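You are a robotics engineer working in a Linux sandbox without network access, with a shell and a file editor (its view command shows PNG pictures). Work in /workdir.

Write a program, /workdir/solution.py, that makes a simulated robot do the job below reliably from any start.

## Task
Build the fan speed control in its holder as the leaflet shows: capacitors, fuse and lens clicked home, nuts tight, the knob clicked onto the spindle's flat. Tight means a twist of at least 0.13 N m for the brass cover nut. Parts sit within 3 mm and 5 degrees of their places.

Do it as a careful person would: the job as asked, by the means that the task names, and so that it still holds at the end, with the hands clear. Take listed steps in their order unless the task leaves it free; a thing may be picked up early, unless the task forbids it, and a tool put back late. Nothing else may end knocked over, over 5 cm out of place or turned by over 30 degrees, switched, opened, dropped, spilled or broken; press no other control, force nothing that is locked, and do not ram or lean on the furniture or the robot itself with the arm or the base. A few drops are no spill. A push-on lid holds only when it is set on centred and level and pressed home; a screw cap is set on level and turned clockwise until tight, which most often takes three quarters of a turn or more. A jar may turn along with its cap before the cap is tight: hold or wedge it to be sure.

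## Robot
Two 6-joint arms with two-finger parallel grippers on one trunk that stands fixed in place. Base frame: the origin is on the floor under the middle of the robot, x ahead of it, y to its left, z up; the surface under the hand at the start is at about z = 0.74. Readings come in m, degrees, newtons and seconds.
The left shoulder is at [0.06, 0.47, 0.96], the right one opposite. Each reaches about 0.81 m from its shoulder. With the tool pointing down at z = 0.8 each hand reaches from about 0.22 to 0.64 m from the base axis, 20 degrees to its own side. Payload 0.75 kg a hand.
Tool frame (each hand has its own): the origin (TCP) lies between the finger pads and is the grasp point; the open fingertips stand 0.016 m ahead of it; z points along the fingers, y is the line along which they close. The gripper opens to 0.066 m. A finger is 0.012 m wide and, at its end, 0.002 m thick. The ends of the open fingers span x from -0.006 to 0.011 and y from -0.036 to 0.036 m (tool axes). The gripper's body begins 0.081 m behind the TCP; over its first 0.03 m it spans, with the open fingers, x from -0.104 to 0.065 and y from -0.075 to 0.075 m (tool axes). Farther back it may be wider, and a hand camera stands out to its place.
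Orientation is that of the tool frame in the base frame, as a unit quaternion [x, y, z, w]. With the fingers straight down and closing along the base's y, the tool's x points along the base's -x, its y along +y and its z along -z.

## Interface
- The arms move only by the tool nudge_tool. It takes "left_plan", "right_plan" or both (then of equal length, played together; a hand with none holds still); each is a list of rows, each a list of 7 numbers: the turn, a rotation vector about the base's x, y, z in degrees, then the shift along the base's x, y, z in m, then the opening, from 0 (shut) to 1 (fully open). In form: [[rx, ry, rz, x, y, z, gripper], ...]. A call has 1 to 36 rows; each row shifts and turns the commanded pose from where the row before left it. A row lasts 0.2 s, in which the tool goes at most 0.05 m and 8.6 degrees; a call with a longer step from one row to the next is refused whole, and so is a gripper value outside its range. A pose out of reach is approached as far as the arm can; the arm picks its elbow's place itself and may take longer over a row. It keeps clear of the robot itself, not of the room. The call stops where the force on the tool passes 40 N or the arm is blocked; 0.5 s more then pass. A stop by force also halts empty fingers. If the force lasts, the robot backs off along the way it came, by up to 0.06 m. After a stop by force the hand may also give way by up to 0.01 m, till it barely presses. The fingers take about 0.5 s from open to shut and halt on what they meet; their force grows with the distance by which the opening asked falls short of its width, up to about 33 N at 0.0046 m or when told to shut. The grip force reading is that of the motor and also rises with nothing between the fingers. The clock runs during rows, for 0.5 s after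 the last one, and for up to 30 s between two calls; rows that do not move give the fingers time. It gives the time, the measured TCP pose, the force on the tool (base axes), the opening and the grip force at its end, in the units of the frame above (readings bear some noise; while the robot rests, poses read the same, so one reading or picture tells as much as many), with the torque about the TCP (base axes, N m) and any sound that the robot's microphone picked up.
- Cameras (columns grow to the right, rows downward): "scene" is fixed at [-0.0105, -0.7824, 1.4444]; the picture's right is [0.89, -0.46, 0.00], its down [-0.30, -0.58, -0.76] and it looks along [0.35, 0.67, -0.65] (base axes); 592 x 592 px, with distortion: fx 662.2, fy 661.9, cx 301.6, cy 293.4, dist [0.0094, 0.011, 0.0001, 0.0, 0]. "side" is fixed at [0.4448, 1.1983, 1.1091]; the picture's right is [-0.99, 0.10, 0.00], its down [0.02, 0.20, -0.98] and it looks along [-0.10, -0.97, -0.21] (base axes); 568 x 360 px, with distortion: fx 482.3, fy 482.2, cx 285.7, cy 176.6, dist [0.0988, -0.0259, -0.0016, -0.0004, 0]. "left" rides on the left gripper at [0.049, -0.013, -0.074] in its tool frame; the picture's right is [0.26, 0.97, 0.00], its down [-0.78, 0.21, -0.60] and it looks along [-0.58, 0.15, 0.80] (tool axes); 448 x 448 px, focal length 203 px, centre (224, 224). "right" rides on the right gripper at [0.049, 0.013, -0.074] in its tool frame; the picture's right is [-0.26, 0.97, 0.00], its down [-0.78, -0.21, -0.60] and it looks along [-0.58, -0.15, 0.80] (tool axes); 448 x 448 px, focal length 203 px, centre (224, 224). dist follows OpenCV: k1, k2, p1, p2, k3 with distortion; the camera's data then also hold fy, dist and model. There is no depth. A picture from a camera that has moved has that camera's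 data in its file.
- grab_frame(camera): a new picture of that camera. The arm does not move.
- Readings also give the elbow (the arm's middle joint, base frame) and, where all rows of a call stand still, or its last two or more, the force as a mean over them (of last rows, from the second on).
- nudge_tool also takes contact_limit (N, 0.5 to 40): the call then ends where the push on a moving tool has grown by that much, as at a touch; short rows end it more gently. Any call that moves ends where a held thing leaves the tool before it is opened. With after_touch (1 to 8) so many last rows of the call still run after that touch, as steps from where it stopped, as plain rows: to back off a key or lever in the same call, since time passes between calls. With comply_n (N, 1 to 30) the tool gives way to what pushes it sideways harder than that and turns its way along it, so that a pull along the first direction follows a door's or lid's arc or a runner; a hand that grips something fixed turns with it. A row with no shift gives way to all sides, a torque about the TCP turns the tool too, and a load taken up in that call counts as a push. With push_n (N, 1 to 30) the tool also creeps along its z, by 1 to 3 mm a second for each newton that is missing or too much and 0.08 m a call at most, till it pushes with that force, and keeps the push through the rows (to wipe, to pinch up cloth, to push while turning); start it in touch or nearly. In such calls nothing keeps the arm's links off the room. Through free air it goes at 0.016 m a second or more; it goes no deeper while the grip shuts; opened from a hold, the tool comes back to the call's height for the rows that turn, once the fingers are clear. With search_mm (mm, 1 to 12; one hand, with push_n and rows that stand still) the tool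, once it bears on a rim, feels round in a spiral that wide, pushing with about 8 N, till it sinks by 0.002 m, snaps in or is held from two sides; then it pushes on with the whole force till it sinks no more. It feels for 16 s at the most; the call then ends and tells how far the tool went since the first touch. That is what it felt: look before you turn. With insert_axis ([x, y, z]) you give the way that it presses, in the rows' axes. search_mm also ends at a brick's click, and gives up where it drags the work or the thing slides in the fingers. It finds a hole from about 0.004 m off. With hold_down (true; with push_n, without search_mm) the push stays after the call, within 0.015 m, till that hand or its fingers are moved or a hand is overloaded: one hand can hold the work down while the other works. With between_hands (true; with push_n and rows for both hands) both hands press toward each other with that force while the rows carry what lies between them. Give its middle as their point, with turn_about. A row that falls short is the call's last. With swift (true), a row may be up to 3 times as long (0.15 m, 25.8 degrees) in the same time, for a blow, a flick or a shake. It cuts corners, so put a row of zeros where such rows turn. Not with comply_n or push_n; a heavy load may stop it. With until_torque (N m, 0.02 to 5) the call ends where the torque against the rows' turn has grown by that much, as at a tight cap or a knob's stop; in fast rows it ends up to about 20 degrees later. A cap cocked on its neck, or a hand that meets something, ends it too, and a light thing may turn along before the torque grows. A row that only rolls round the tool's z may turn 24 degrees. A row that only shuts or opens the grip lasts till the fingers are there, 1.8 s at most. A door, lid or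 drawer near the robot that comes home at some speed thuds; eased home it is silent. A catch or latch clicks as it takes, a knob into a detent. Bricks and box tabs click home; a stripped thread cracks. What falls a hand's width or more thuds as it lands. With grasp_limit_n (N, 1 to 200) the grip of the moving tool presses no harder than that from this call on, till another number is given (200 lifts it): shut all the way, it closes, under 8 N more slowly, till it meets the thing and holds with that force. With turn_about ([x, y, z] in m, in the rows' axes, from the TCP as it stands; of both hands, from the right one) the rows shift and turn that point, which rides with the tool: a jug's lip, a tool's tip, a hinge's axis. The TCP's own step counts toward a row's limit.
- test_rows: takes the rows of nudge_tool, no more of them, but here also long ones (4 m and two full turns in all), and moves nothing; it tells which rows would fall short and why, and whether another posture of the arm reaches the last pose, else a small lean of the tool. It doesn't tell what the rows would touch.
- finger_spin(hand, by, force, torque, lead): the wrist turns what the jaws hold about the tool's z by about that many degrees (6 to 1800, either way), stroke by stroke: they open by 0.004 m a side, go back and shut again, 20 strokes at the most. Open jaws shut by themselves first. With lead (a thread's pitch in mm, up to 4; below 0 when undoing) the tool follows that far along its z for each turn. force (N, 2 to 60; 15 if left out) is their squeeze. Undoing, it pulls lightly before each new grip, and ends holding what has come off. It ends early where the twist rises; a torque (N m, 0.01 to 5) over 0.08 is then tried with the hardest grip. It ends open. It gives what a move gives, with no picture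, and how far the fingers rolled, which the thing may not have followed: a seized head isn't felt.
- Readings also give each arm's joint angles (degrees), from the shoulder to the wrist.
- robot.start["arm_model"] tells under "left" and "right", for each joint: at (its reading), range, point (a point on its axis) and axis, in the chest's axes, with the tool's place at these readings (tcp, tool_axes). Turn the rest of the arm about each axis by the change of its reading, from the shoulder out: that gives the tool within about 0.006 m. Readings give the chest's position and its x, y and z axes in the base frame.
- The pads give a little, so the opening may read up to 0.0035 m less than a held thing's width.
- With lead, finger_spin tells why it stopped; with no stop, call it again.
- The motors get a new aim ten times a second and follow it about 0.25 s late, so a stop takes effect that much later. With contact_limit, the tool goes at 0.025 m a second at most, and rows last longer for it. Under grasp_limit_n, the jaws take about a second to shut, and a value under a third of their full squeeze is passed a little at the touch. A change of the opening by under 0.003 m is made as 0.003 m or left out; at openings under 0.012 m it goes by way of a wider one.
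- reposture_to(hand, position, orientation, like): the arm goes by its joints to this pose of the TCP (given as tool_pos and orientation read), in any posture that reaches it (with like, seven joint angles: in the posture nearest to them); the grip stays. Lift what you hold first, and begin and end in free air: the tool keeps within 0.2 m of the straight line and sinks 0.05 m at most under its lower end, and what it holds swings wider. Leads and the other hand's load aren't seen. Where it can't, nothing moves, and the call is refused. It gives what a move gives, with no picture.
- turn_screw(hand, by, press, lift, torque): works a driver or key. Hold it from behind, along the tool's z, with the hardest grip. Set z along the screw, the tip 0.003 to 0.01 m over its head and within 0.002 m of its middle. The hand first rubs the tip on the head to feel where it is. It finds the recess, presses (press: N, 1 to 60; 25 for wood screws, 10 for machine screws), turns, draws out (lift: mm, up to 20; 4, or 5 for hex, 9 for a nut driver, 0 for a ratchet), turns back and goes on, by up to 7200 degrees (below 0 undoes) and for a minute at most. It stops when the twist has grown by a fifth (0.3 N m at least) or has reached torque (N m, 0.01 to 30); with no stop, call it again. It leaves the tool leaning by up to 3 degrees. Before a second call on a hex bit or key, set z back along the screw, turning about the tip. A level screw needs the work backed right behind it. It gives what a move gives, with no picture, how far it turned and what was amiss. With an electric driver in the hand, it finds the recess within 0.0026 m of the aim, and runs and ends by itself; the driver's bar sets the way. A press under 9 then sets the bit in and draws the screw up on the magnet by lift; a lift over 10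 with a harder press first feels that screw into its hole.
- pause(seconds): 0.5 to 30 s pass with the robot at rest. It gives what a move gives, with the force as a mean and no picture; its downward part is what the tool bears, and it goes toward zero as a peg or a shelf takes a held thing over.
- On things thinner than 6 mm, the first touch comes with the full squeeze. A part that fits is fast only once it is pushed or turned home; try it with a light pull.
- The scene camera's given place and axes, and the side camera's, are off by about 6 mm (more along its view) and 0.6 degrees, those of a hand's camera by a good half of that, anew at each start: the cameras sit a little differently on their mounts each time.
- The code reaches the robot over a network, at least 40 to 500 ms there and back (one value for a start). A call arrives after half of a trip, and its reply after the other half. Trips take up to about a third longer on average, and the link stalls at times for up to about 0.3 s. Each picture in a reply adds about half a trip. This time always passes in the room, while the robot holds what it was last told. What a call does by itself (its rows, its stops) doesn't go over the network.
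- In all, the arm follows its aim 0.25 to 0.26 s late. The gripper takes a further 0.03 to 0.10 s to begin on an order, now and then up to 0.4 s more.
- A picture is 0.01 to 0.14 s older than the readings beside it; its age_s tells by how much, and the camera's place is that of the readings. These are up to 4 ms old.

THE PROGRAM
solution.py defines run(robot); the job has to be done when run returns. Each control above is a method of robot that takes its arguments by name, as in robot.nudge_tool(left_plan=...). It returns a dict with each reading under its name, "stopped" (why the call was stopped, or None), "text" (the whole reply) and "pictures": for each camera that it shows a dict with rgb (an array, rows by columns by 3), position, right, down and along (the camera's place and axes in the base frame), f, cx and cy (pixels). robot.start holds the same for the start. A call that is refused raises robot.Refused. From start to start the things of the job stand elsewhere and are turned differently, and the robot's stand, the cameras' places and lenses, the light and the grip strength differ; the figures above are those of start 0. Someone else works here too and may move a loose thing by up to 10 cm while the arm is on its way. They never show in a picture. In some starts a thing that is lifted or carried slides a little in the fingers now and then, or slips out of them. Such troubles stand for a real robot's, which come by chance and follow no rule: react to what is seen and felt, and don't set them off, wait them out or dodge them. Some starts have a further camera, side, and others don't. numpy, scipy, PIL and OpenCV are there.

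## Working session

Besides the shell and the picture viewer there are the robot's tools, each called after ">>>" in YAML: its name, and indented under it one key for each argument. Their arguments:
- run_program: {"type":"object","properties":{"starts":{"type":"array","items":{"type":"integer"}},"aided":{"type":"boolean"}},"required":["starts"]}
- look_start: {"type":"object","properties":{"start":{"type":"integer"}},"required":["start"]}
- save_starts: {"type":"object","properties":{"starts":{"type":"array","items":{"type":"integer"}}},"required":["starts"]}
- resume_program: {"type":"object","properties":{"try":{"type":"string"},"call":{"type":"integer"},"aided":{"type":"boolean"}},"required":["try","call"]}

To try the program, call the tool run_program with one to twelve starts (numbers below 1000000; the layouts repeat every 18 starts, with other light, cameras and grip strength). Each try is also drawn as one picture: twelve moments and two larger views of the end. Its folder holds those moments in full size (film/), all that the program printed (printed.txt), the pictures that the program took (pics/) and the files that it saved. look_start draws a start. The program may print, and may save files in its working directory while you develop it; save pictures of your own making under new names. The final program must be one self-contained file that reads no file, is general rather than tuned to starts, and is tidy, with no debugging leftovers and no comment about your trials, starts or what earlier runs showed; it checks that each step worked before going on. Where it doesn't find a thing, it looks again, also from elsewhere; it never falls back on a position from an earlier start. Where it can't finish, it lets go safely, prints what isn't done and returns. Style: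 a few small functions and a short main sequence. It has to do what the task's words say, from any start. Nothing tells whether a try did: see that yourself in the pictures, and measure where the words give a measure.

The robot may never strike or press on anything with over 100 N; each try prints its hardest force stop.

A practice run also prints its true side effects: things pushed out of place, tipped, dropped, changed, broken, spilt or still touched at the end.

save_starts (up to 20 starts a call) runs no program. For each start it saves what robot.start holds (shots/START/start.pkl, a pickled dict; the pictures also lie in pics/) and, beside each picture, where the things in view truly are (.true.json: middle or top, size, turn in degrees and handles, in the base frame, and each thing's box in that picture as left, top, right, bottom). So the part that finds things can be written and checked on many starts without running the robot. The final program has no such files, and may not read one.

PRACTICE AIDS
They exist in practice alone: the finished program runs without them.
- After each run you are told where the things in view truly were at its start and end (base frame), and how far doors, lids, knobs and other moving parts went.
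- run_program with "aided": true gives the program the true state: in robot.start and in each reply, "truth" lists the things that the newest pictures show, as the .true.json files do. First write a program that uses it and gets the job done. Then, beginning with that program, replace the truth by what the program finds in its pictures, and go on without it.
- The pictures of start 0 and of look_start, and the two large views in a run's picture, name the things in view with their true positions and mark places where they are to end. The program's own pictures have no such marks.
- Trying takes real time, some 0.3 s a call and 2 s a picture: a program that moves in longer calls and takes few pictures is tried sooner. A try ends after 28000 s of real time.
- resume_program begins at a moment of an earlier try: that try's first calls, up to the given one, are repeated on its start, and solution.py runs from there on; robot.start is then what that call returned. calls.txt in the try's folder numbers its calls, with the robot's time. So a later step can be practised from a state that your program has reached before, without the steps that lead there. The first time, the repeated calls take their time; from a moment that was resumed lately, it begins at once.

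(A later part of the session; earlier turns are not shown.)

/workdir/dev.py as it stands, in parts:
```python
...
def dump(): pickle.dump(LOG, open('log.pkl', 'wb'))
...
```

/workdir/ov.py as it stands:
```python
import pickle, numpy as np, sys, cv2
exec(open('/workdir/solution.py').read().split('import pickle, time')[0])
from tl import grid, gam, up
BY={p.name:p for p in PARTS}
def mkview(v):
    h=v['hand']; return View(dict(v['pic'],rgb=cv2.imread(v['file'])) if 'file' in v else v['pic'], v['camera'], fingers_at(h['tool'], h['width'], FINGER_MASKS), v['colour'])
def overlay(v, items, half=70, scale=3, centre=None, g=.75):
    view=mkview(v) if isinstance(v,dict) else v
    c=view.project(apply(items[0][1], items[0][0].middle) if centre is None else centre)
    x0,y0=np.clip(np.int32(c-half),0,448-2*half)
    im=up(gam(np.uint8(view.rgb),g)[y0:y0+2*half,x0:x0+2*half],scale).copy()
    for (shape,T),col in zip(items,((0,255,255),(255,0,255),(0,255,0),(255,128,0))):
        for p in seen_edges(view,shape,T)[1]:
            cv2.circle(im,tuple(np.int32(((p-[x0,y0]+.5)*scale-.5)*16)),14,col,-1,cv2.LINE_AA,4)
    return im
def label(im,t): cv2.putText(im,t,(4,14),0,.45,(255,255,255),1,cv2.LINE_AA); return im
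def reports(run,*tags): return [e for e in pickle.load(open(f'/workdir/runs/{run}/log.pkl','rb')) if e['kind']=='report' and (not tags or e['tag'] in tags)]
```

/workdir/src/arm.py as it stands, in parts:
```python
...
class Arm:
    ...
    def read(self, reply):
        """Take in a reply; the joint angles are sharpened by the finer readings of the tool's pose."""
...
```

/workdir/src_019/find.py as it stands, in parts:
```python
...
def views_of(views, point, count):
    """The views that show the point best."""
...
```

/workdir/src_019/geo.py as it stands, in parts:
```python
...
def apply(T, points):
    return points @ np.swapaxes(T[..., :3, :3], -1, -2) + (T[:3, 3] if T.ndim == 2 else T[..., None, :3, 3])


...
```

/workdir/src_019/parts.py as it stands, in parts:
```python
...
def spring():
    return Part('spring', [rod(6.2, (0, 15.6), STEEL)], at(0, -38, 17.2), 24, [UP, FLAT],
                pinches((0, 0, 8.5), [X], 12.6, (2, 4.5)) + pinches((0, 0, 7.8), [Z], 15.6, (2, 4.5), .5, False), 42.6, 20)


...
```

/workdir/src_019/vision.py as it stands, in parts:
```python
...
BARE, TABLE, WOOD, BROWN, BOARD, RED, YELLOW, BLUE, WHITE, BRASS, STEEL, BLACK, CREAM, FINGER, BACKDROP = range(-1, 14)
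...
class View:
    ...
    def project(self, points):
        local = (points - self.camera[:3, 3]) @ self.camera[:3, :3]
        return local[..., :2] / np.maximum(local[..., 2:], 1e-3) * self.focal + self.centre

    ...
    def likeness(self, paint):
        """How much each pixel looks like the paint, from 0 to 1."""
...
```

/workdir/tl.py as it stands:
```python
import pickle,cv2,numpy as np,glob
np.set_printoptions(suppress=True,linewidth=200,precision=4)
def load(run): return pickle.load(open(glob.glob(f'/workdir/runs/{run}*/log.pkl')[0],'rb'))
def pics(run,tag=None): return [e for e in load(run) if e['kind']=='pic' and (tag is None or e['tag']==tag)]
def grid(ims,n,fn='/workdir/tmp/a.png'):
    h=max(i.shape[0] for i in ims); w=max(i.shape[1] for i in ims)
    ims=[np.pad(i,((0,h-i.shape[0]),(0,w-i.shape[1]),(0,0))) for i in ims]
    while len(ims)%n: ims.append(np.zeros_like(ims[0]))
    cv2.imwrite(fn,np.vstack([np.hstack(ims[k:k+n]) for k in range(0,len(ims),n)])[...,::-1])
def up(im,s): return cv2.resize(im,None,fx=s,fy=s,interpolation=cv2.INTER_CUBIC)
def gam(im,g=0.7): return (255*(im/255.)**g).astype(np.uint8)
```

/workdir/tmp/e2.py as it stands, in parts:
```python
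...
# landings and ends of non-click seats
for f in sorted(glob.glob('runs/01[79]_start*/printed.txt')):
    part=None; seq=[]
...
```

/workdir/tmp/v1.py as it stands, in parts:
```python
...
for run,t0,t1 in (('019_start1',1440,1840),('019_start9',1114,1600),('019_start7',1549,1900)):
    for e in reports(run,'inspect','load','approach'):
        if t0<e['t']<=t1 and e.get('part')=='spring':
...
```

View /workdir/tmp/a.png

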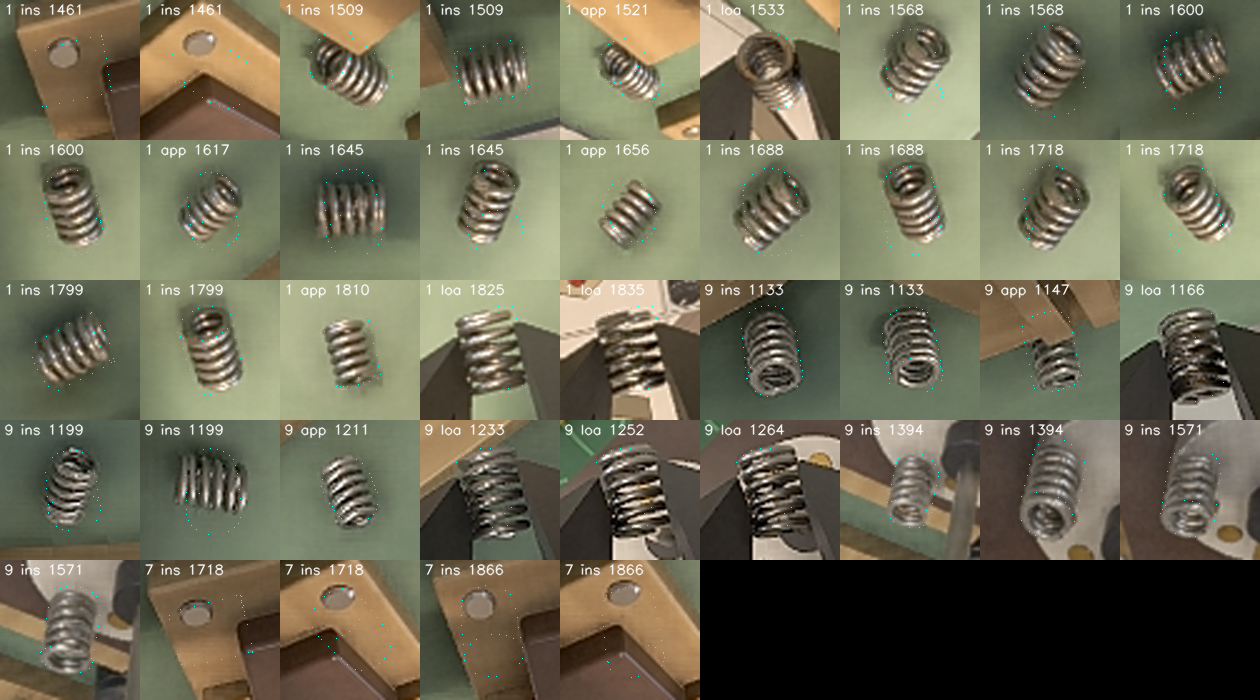

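```bash
cd /workdir && cat > tmp/ds_spring.py <<'E'
exec(open('ov.py').read())
import glob
out=[]
for d in sorted(glob.glob('runs/01[79]_start*')):
    run=d[5:]
    R=reports(run)
    sv=[e for e in R if e['tag']=='survey']
    out.append(dict(run=run,tag='survey',t=0,views=sv,things=sv[0]['things'] if sv else None))
    for e in R:
        if e.get('part')=='spring' and e['tag'] in('inspect','load','approach','placed'): out.append(dict(e,run=run))
    for e in out:
        for v in e['views']:
            if 'file' not in v:
                v['file']='/workdir/tmp/sp/%d.png'%id(v['pic']['rgb'])+'.%s.png'%run; cv2.imwrite(v['file'],v['pic']['rgb']); v['pic']={k:x for k,x in v['pic'].items() if k!='rgb'}
pickle.dump(out,open('tmp/spring.pkl','wb')); print(len(out))
E
mkdir -p tmp/sp; ./py tmp/ds_spring.py; ./py - <<'E'
import json
for t in json.load(open('/workdir/shots/1/pics/000_scene.true.json'))['things']:
    if 'spring' in t['name']: print(t)
E
cat > tmp/v2.py <<'E'
exec(open('ov.py').read())
D=pickle.load(open('tmp/spring.pkl','rb')); ims=[]
def tex(view):
    L=np.log(view.rgb.mean(2)+20); k=cv2.getStructuringElement(cv2.MORPH_ELLIPSE,(5,5))
    T=cv2.morphologyEx(L,cv2.MORPH_CLOSE,k)-cv2.morphologyEx(L,cv2.MORPH_OPEN,k)
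    T=cv2.GaussianBlur(cv2.morphologyEx(T,cv2.MORPH_CLOSE,k),(0,0),.7)
    return T**2/(T**2+.25**2)
def crop(view,c,t):
    x0,y0=np.clip(np.int32(c-28),0,448-56)
    a=gam(np.uint8(view.rgb),.75)[y0:y0+56,x0:x0+56]; b=np.uint8(np.dstack([tex(view),view.likeness(STEEL),view.likeness(STEEL)])*255)[y0:y0+56,x0:x0+56]
    ims.append(label(up(np.vstack([a,b]),1.8).copy(),t))
seen=set()
for e in D:
    key=e['run'],e['tag']
    if key in seen or not e['run'].startswith('019') or e['tag']=='approach' or not e['views']: continue
    seen.add(key)
    if e['tag']=='survey':
        c=[t['centre'] for v in e['views'] for t in (v['truth']['things'] if isinstance(v['truth'],dict) else v['truth']) if 'spring' in t['name']][0]
        vs=[mkview(v) for v in e['views']]; v=views_of(vs,np.array(c),1)[0]; crop(v,v.project(np.array(c)),e['run'][9:]+' sv')
    else:
        v=mkview(e['views'][-1]); crop(v,v.project(apply(e['T'],BY['spring'].shape.middle)),e['run'][9:]+' '+e['tag'][:3])
grid(ims,12)
E
./py tmp/v2.py
```

```text
132
{'name': 'pressure spring', 'centre': [0.624, -0.107, 0.746], 'size': [0.013, 0.013, 0.016], 'yaw': -4.0, 'tilt': 90, 'foot_top_z': [0.738, 0.754], 'box': [423, 368, 433, 380]}
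```

View /workdir/tmp/a.png

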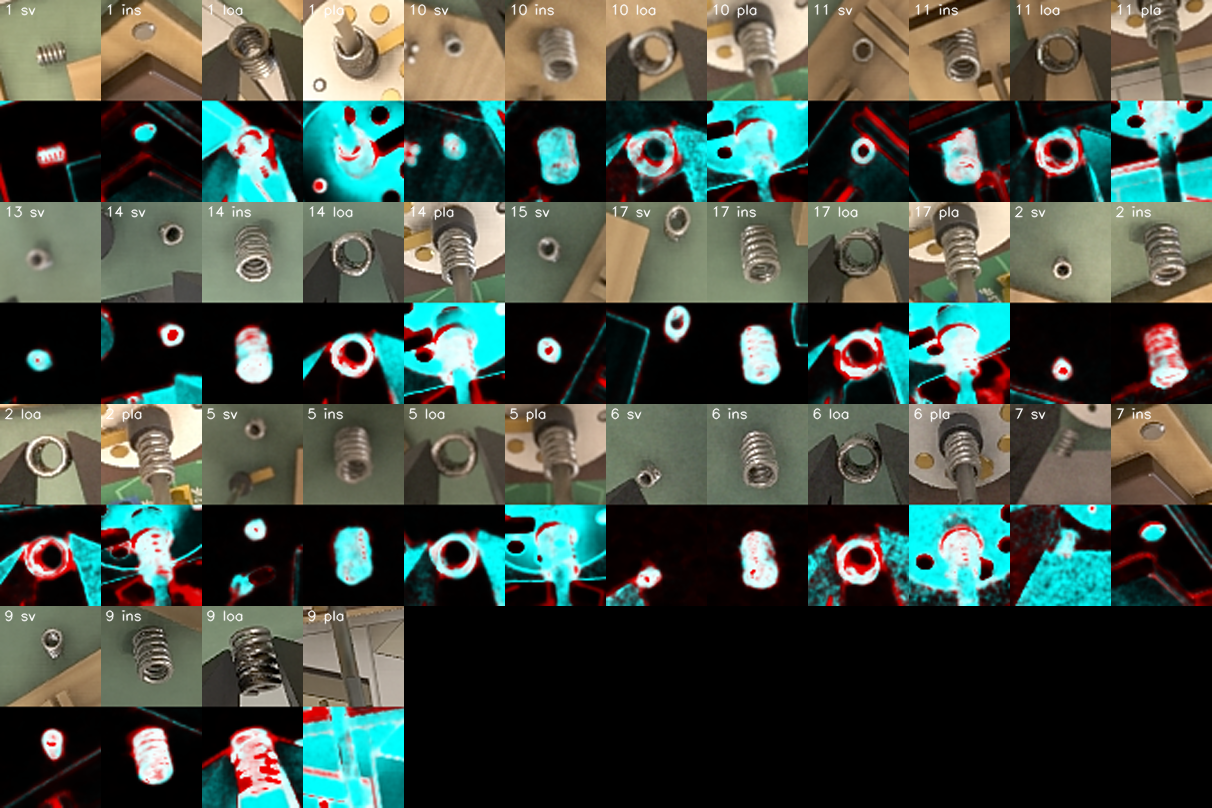

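```bash
cd /workdir; ls; ls src; wc -l src/*; cat mk; cat py; diff -r src src_019
```

```text
__pycache__
ba0.py
bb.py
d2.py
dev.py
ds.py
dv.py
ed.py
fb.py
fb2.py
kc.py
kin0.py
mk
order
ov.py
pics
py
runs
shots
sim.py
solution.py
specs.py
src
src_016
src_017
src_018
src_019
start0
tl.py
tmp
x_arm.py
x_base.py
x_nut.py
arm.py
find.py
geo.py
kin.py
main.py
models.py
parts.py
plan.py
room.py
setup.py
solid.py
vision.py
work.py
   250 src/arm.py
   251 src/find.py
    59 src/geo.py
    57 src/kin.py
    85 src/main.py
    55 src/models.py
   145 src/parts.py
   170 src/plan.py
   108 src/room.py
   152 src/setup.py
   115 src/solid.py
   163 src/vision.py
   318 src/work.py
  1928 total
#!/bin/bash
# mk extra... : src files in order + extras -> solution.py
cd /workdir; cat $(for f in $(cat order); do echo src/$f.py; done) "$@" > solution.py; python -m py_compile solution.py && wc -l solution.py
#!/bin/bash
cd /workdir
OMP_NUM_THREADS=1 OPENBLAS_NUM_THREADS=1 PYTHONPATH=/workdir:$PYTHONPATH python "$@"
diff -r src/arm.py src_019/arm.py
117c117
<     def follow(self, path, speed=1., free=True, **options):
---
>     def follow(self, path, speed=1., free=True):
133c133
<         self.command([*aims, aims[-1]], **options)
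---
>         self.command([*aims, aims[-1]])
```

```bash
cd /workdir/src; cat geo.py kin.py solid.py
```

```text
from collections import namedtuple
from contextlib import contextmanager
from functools import cached_property
from itertools import product

import numpy as np
import cv2
from scipy.optimize import least_squares
from scipy.spatial import ConvexHull
from scipy.spatial.transform import Rotation

MM = 0.001
X, Y, Z = np.eye(3)


# ---------------------------------------------------------------- poses (4 x 4, single or stacked)

def unit(v):
    return v / np.maximum(np.linalg.norm(v, axis=-1, keepdims=True), 1e-12)


def pose(rotation=np.eye(3), position=np.zeros(3)):
    rotation, position = np.asarray(rotation, float), np.asarray(position, float)
    out = np.zeros(np.broadcast_shapes(rotation.shape[:-2], position.shape[:-1]) + (4, 4))
    out[..., :3, :3], out[..., :3, 3], out[..., 3, 3] = rotation, position, 1
    return out


def shift(position):
    return pose(position=position)


def turn(axis, degrees):
    angle, K = np.radians(np.asarray(degrees, float))[..., None, None], cross_matrix(axis)
    return pose(np.eye(3) + np.sin(angle) * K + (1 - np.cos(angle)) * (K @ K))


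def inverse(T):
    back = np.swapaxes(T[..., :3, :3], -1, -2)
    return pose(back, -(back @ T[..., :3, 3:])[..., 0])


def apply(T, points):
    return points @ np.swapaxes(T[..., :3, :3], -1, -2) + (T[:3, 3] if T.ndim == 2 else T[..., None, :3, 3])


def nudged(T, step):
    """T shifted by step[:3] and turned about its own origin by the rotation vector step[3:]."""
    return pose(Rotation.from_rotvec(step[3:]).as_matrix() @ T[:3, :3], T[:3, 3] + step[:3])


def step_between(A, B):
    between = B[..., :3, :3] @ np.swapaxes(A[..., :3, :3], -1, -2)
    vector = Rotation.from_matrix(between.reshape(-1, 3, 3)).as_rotvec().reshape(between.shape[:-1])
    return np.concatenate([B[..., :3, 3] - A[..., :3, 3], vector], -1)


def cross_matrix(v):
    return np.array([[0, -v[2], v[1]], [v[2], 0, -v[0]], [-v[1], v[0], 0]])


# ---------------------------------------------------------------- arm kinematics

UPPER_ARM, FOREARM, HAND = np.array([0.0595, 0, 0.3]), 0.3, 0.1997
JOINT_AXES = (Z, Y, Y, Z, Y, Z)
JOINT_LOW = np.array([-170, -100, 22, -165, 12, -168.])
JOINT_HIGH = np.array([170, 69.3, 165, 165, 120, 168.])
JOINT_STOPS = JOINT_LOW - [4, 3, 8, 9, 9, 6], JOINT_HIGH + [4, .5, 9, 9, 5, 6]


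def chain(shoulder, q):
    """Frames of the six joints and of the tool at joint angles q (degrees)."""
    links = (shoulder, 0 * Z, UPPER_ARM, FOREARM * Z, 0 * Z, 0 * Z)
    T, frames = np.eye(4), []
    for k in range(6):
        T = T @ shift(links[k]) @ turn(JOINT_AXES[k], q[..., k])
        frames.append(T)
    return frames + [T @ shift(HAND * Z)]


def jacobian(shoulder, q):
    """Shift and turn of the tool for each radian of each joint."""
    frames = chain(shoulder, q)
    axes = np.array([F[:3, :3] @ a for F, a in zip(frames, JOINT_AXES)])
    levers = frames[6][:3, 3] - np.array([F[:3, 3] for F in frames[:6]])
    return np.c_[np.cross(axes, levers), axes].T


def joints_for(shoulder, T):
    """Joint angles (elbow up, wrist bent down) that give the tool poses T."""
    wrist = T[..., :3, 3] - HAND * T[..., :3, 2] - shoulder
    span, upper = np.linalg.norm(wrist, axis=-1), np.linalg.norm(UPPER_ARM)
    bend = np.arccos(np.clip((span ** 2 - upper ** 2 - FOREARM ** 2) / (2 * upper * FOREARM), -1, 1))
    crank = np.arctan2(UPPER_ARM[0], UPPER_ARM[2])
    lean = np.arccos(wrist[..., 2] / span) - np.arctan2(FOREARM * np.sin(bend), upper + FOREARM * np.cos(bend))
    q0, q1, q2 = np.degrees([np.arctan2(wrist[..., 1], wrist[..., 0]), lean - crank, bend + crank])
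    R = inverse(turn(Z, q0) @ turn(Y, q1 + q2)) @ T
    q3, q4, q5 = np.degrees([np.arctan2(R[..., 1, 2], R[..., 0, 2]), np.arccos(np.clip(R[..., 2, 2], -1, 1)),
                             np.arctan2(R[..., 2, 1], -R[..., 2, 0])])
    return np.stack([q0, q1, q2, q3, q4, q5], -1)


def hand_pose(position, heading=0., tilt=0., flip=0.):
    """Tool pose whose fingers point down, tilted toward the heading; flip 180 puts the camera on top."""
    return shift(position) @ turn(Z, heading) @ turn(Y, 180 - np.asarray(tilt, float)) @ turn(Z, flip)


def gravity_load(shoulder, q):
    """Torque (N m) of the arm's own weight on each joint."""
    frames, load = chain(shoulder, q), np.zeros(np.shape(q))
    for link, centre, mass in ((1, (.02, 0, .2), .8), (2, (0, 0, .17), .75), (5, (-.01, 0, .07), .9)):
        point = (frames[link] @ np.r_[centre, 1])[..., :3]
        for k in range(6 if link == 5 else link + 1):
            moment = np.cross(point - frames[k][..., :3, 3], -9.81 * mass * Z)
            load[..., k] += (moment * (frames[k][..., :3, :3] @ JOINT_AXES[k])).sum(-1)
    return load


# ---------------------------------------------------------------- shapes made of convex solids (given in mm)

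class Solid:
    """A convex solid with one paint, its face planes and points along its edges."""

    def __init__(self, corners, paint, spacing=1.5):
        corners = np.asarray(corners, float) * MM
        hull = ConvexHull(corners)
        self.paint, self.corners = paint, corners[hull.vertices]
        self.planes, face = np.unique(hull.equations.round(9), axis=0, return_inverse=True)
        self.middle = (corners.min(0) + corners.max(0)) / 2
        self.radius = np.linalg.norm(corners - self.middle, axis=1).max()
        rows = []
        for i, k in np.argwhere(face[hull.neighbors] > face[:, None]):
            a, b = corners[np.delete(hull.simplices[i], k)]
            length = np.linalg.norm(b - a)
            count = max(1, round(length / (spacing * MM)))
            normals = self.planes[[face[i], face[hull.neighbors[i, k]]], :3].ravel()
            rows += [np.r_[a + (b - a) * (n + .5) / count, (b - a) / count, normals]
                     for n in range(count) if length > .2 * MM]
        self.edges = np.reshape(rows, (-1, 4, 3))


def block(x, y, z, paint, spacing=1.5):
    return Solid([(a, b, c) for a in x for b in y for c in z], paint, spacing)


def lathe(profile, paint, at=(0, 0), sides=24):
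    """A solid of revolution about z from (radius, height) pairs."""
    angles = np.arange(sides) * 2 * np.pi / sides
    ring = np.c_[np.cos(angles), np.sin(angles)] * (1 + 3.3 / sides ** 2)
    return Solid([(*(point * r + at), z) for r, z in profile for point in ring], paint)


def rod(radius, z, paint, at=(0, 0), sides=24):
    return lathe([(radius, z[0]), (radius, z[1])], paint, at, sides)


class Shape:
    def __init__(self, solids):
        self.solids = solids
        self.edges = np.concatenate([s.edges for s in solids])
        self.owner = np.concatenate([np.full(len(s.edges), k) for k, s in enumerate(solids)])
        self.corners = np.concatenate([s.corners for s in solids])
        self.middles = np.array([s.middle for s in solids])
        self.radii = np.array([s.radius for s in solids])
        self.low, self.high = self.corners.min(0), self.corners.max(0)
        self.middle = (self.low + self.high) / 2

    def distance(self, points, far=.03):
        """About how far the points lie outside the shape; infinite for those farther than far from its box."""
        distance = np.full(points.shape[:-1], np.inf)
        beyond = np.maximum(self.low - points, points - self.high)
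        near = (beyond[..., 0] < far) & (beyond[..., 1] < far) & (beyond[..., 2] < far)
        if near.any():
            inner = np.float32(np.c_[points[near], np.ones(near.sum())].T)
            distance[near] = np.min([(np.float32(solid.planes) @ inner).max(0) for solid in self.solids], 0)
        return distance

    @cached_property
    def patches(self):
        """Small pieces that make up the outer surface: their middles, normals times areas, and paints."""
        random, rows = np.random.default_rng(0), []
        area = np.prod(np.sort(self.high - self.low)[1:]) / 110
        for solid in self.solids:
            triangles = solid.corners[ConvexHull(solid.corners).simplices]
            normals = np.cross(triangles[:, 1] - triangles[:, 0], triangles[:, 2] - triangles[:, 0]) / 2
            normals *= np.sign(((triangles[:, 0] - solid.corners.mean(0)) * normals).sum(1))[:, None]
            areas = np.cumsum(np.linalg.norm(normals, axis=1))
            count = max(12, int(areas[-1] / area))
            picks = np.searchsorted(areas, (np.arange(count) + .5) / count * areas[-1])
            points = (random.dirichlet(np.ones(3), count)[:, None] @ triangles[picks])[:, 0]
            rows.append(np.c_[points, unit(normals[picks]) * areas[-1] / count, np.full(count, solid.paint)])
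        rows = np.concatenate(rows)
        rows = rows[self.distance(rows[:, :3] + unit(rows[:, 3:6]) * .2 * MM) > .1 * MM]
        return rows[:, :3], rows[:, 3:6], rows[:, 6].astype(int)

    def skin(self, spacing):
        """Points about so many mm apart all over the shape's surface."""
        points = [self.corners]
        for solid in self.solids:
            for triangle in solid.corners[ConvexHull(solid.corners).simplices]:
                n = int(np.ptp(triangle, axis=0).max() / (spacing * MM) * 2) + 1
                points.append(np.array([(i, j, n - i - j) for i in range(n + 1) for j in range(n + 1 - i)]) @ triangle / n)
        points = np.concatenate(points)
        return points[np.unique(np.round(points / (spacing * MM)), axis=0, return_index=True)[1]]

    @cached_property
    def skin_points(self):
        return self.skin(max(3, (self.high - self.low).max() / MM / 16))

    def outline(self, eye):
        """Mask of the edge points that show as an edge from the point eye."""
        point, _, one, two = self.edges.transpose(1, 0, 2)
        faces_one, faces_two = ((eye - point) * one).sum(1) > 0, ((eye - point) * two).sum(1) > 0
        return (faces_one != faces_two) | (faces_one & ((one * two).sum(1) < .8))


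def cast(scene, eye, rays):
    """Distance to, and paint of, the first thing that each ray meets in a list of (shape, pose)."""
    depth, paint = np.full(len(rays), np.inf), np.full(len(rays), -1)
    for shape, T in scene:
        origin, ways = (eye - T[:3, 3]) @ T[:3, :3], rays @ T[:3, :3]
        offset = shape.middles - origin
        near = (offset ** 2).sum(1) - np.maximum(ways @ offset.T, 0) ** 2 < shape.radii ** 2
        for k in np.flatnonzero(near.any(0)):
            solid, index = shape.solids[k], np.flatnonzero(near[:, k])
            slope = ways[index] @ solid.planes[:, :3].T + 1e-15
            t = -(solid.planes[:, :3] @ origin + solid.planes[:, 3]) / slope
            enter, leave = np.where(slope < 0, t, 0).max(1), np.where(slope > 0, t, np.inf).min(1)
            hit = (enter < leave) & (enter < depth[index])
            depth[index[hit]], paint[index[hit]] = enter[hit], solid.paint
    return depth, paint
```

```bash
cd /workdir/src; cat vision.py
```

```text
# ---------------------------------------------------------------- pictures

BARE, TABLE, WOOD, BROWN, BOARD, RED, YELLOW, BLUE, WHITE, BRASS, STEEL, BLACK, CREAM, FINGER, BACKDROP = range(-1, 14)
FAMILIES = (WHITE, STEEL, CREAM, BLACK, BARE), (YELLOW, BRASS), (RED,), (BLUE,), (WOOD,), (BLACK, BROWN)
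# paint: colour (log red/green, log green/blue), its least and greatest share, its spread, and the
# darkest and lightest log brightness beside the table's
PAINTS = {TABLE: ((-.21, .09), .85, 1.25, .04, -1.1, .5), WOOD: ((.16, .25), .8, 1.2, .04, -.7, .6),
          BROWN: ((.17, .02), .65, 1.35, .045, -1., -.1), BOARD: ((-.55, .24), .7, 1.15, .07, -.9, .3),
          RED: ((.8, .03), .5, 1.7, .12, -.9, .7), YELLOW: ((.16, .83), .62, 1.6, .1, -.6, .8),
          BLUE: ((-.38, -.47), .45, 1.5, .11, -1., .6), WHITE: ((-.04, -.05), 0, 2.5, .045, -.05, 1.),
          BRASS: ((.2, .58), .76, 1.7, .08, -.9, .7), STEEL: ((.03, .05), -1, 2, .06, -.8, .5),
          BLACK: ((-.04, -.08), 0, 1.5, .06, -3., -.42), CREAM: ((.01, .09), .7, 1.5, .05, -.25, .8),
          FINGER: ((-.03, -.05), 0, 2, .06, -3., -.3), BACKDROP: ((0, -.03), -2, 2.5, .045, -.3, 1.)}
PAIRS = np.array([[1., -1, 0], [0, 1, -1]]).T
Fit = namedtuple('Fit', 'pose information share length')


class View:
    """A hand camera's picture, with the camera's pose and the things that may hide others in it."""

    def __init__(self, picture, camera, fingers, table_colour):
        self.rgb = picture['rgb'].astype(np.float32)
        self.focal, self.centre = picture['f'], np.array([picture['cx'], picture['cy']]) - .5
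        self.camera, self.fingers, self.maps = camera, fingers, {}
        self.expect([])
        logs = np.log(cv2.GaussianBlur(self.rgb, (0, 0), .7) + 12)
        colour = np.dstack([logs @ PAIRS, logs.max(2)]).astype(np.float32)
        self.table_colour = table_colour
        if table_colour is None:
            green = (colour[..., 0] < -.05) & (colour[..., 1] > .05) & (colour[..., 1] - colour[..., 0] > .22)
            self.table_colour = np.median(colour[green], 0) if green.any() else np.r_[PAINTS[TABLE][0], 5]
        for tolerance in (.09, .05):
            table = np.linalg.norm(colour[..., :2] - self.table_colour[:2], axis=2) < tolerance
            if table.mean() > .03:
                self.table_colour = np.r_[np.median(colour[table, :2], 0), np.percentile(colour[table, 2], 65)]
        self.colour = np.float16(colour - self.table_colour + [*PAINTS[TABLE][0], 0])

    def project(self, points):
        local = (points - self.camera[:3, 3]) @ self.camera[:3, :3]
        return local[..., :2] / np.maximum(local[..., 2:], 1e-3) * self.focal + self.centre

    def rays(self, pixels):
        return unit(np.c_[(pixels - self.centre) / self.focal, np.ones(len(pixels))]) @ self.camera[:3, :3].T

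    def inside(self, pixels, border=3):
        return (np.abs(pixels - self.centre) < self.centre - border).all(-1)

    def expect(self, things, beyond=TABLE):
        """Note which known things the picture should show, besides the fingers, and what lies beyond them."""
        self.hiders = self.fingers + list(things)
        size = self.rgb.shape[0]
        grid = np.stack(np.meshgrid(*[np.arange(1.5, size, 4)] * 2), -1)
        depth, paint = cast(self.hiders, self.camera[:3, 3], self.rays(grid.reshape(-1, 2)))
        self.expected = np.where(np.isfinite(depth), paint, beyond).reshape(grid.shape[:2])

    def unexplained(self, paint):
        """0 where a finger, the backdrop or a known thing of about this paint should be, else 1."""
        alike = [FINGER, BACKDROP] + [other for family in FAMILIES if paint in family for other in family]
        known = cv2.dilate(np.float32(np.isin(self.expected, alike)), np.ones((3, 3)))
        return 1 - cv2.resize(known, self.rgb.shape[:2], interpolation=cv2.INTER_NEAREST)

    def strangeness(self):
        """How unlike each pixel is to what should be there, from 0 to 1."""
        spread_out = lambda mask: cv2.resize(cv2.dilate(np.float32(mask), np.ones((3, 3))), self.rgb.shape[:2])
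        return 1 - np.max([spread_out(self.expected == paint) * (np.sqrt(self.likeness(paint)) if paint in PAINTS else 1)
                           for paint in np.unique(self.expected)], 0)

    def likeness(self, paint):
        """How much each pixel looks like the paint, from 0 to 1."""
        if paint not in self.maps:
            hue, least, most, spread, darkest, lightest = PAINTS[paint]
            red, green, light = cv2.split(np.float32(self.colour))
            share = np.clip((red * hue[0] + green * hue[1]) / (hue[0] ** 2 + hue[1] ** 2), least, most)
            off = ((red - share * hue[0]) ** 2 + (green - share * hue[1]) ** 2) / spread ** 2
            self.maps[paint] = np.uint8(255 * np.exp(-.5 * (off + ((light - light.clip(darkest, lightest)) / .15) ** 2)) + .5)
        return self.maps[paint] * np.float32(1 / 255)


def sample(image, pixels):
    pixels = pixels.astype(np.float32)
    return cv2.remap(image, pixels[..., 0], pixels[..., 1], cv2.INTER_LINEAR, borderMode=cv2.BORDER_REPLICATE)


def seen_edges(view, shape, T):
    """The shape's edge points in sight: place, pixel, tangent in pixels and the paints on both sides."""
    eye = view.camera[:3, 3]
    edges = shape.edges[shape.outline(apply(inverse(T), eye))]
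    points = apply(T, edges[:, 0])
    pixels = view.project(points)
    keep = view.inside(pixels)
    points, pixels = points[keep], pixels[keep]
    tangents = view.project(points + edges[keep, 1] @ T[:3, :3].T) - pixels
    across = 1.2 * unit(tangents) @ [[0, 1], [-1, 0]]
    rays = view.rays(np.concatenate([pixels, pixels - across, pixels + across]))
    own_depth, own_paint = (a.reshape(3, -1) for a in cast([(shape, T)], eye, rays))
    depth, paint = (a.reshape(3, -1) for a in cast(view.hiders, eye, rays))
    distance = np.linalg.norm(points - eye, axis=1)
    keep = (own_depth[0] > distance - .3 * MM) & (depth.min(0) > distance - .5 * MM) & (paint != FINGER).all(0)
    paints = np.where(own_depth < depth, own_paint, paint)[1:]
    return points[keep], pixels[keep], tangents[keep], paints[:, keep]


def edge_candidates(view, pixels, tangents, paints, reach):
    """For each edge point the three likeliest offsets of the edge in the picture, with their scores."""
    along = unit(tangents)[:, None]
    steps = np.arange(-np.ceil(reach) - 2, np.ceil(reach) + 2.1, .5)
    lines = pixels[:, None] + steps[:, None] * (along @ [[0, 1], [-1, 0]])
    profile = sum(sample(view.rgb, lines + k * along) for k in (-.8, 0, .8)) / 3
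    change = np.linalg.norm(profile[:, 5:-1] - profile[:, 1:-5] + profile[:, 4:-2] - profile[:, 2:-4], axis=2)
    change /= np.sqrt(profile[:, 3:-3].mean(2) + 20)
    looks = np.zeros(paints.shape + steps.shape)
    for paint in np.unique(paints[paints >= 0]):
        rows = (paints == paint).any(0)
        like = sample(view.likeness(paint), lines[rows])
        for side in (0, 1):
            mine, theirs = paints[side, rows, None], paints[1 - side, rows, None]
            backing = (mine <= WOOD) & (theirs == paint) & (mine != paint)
            looks[side, rows] = np.maximum(looks[side, rows], (mine == paint) * like + backing * (1 - .8 * like) * np.where(mine < 0, 1, .7))
    before, peak, after = change[:, :-2], change[:, 1:-1], change[:, 2:]
    score = ((peak >= before) & (peak > after)) * peak ** 2 / (peak ** 2 + 9)
    score = score * (.25 + .75 * looks[0, :, :-8]) * (.25 + .75 * looks[1, :, 8:])
    offset = steps[4:-4] + .25 * (before - after) / np.minimum(before - 2 * peak + after, -1e-6)
    best = np.argsort(-score, axis=1)[:, :3]
    return np.take_along_axis(offset, best, 1), np.take_along_axis(score, best, 1)


def edge_terms(view, shape, T, reach):
    """How each edge point moves across itself with the pose, where it may lie, and its weight."""
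    points, pixels, tangents, paints = seen_edges(view, shape, T)
    if len(points) == 0:
        return np.zeros((0, 6)), np.zeros((0, 3)), np.zeros((0, 3)), np.zeros(0)
    across = unit(tangents) @ [[0, 1], [-1, 0]]
    slope = np.stack([((view.project(points + 1e-6 * e) - pixels) * across).sum(1) for e in np.eye(3)], 1) * 1e6
    slope = np.c_[slope, np.cross(points - T[:3, 3], slope)]
    weight = np.minimum(np.linalg.norm(tangents, axis=1) / 3, 1)
    return (slope, *edge_candidates(view, pixels, tangents, paints, reach), weight)


def spread(shifts, turns, frame=np.eye(4)):
    """Information matrix of a pose that is known to so many mm and degrees along the frame's axes."""
    sigma = np.r_[np.ones(3) * shifts * MM, np.radians(np.ones(3) * turns)]
    axes = np.kron(np.eye(2), frame[:3, :3])
    return axes @ np.diag(sigma ** -2.) @ axes.T


def refine(views, shape, T, prior, reaches=(5, 3, 2, 1.5), centre=None):
    """Fit the pose to the edges in the views. Gives the pose, its information, the share of edges found and their length."""
    centre = T if centre is None else centre
    shapes = shape if isinstance(shape, list) else [shape] * len(views)
    for reach in reaches:
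        terms = [edge_terms(view, seen, T, reach) for view, seen in zip(views, shapes)]
        slope, offset, score, weight = (np.concatenate(part) for part in zip(*terms))
        step, pull = np.zeros(6), prior @ step_between(T, centre)
        for sigma in np.geomspace(reach / 1.5, max(reach / 4, .45), 5):
            belief = score * np.exp(-.5 * ((offset - (slope @ step)[:, None]) / sigma) ** 2)
            belief /= belief.sum(1, keepdims=True) + .08
            found = weight * belief.sum(1)
            information = slope.T @ (slope * found[:, None])
            step = np.linalg.solve(information + prior, slope.T @ (weight * (belief * offset).sum(1)) + pull)
        T = nudged(T, step)
    return Fit(T, information, found.sum() / (weight.sum() + 2), weight.sum())
```

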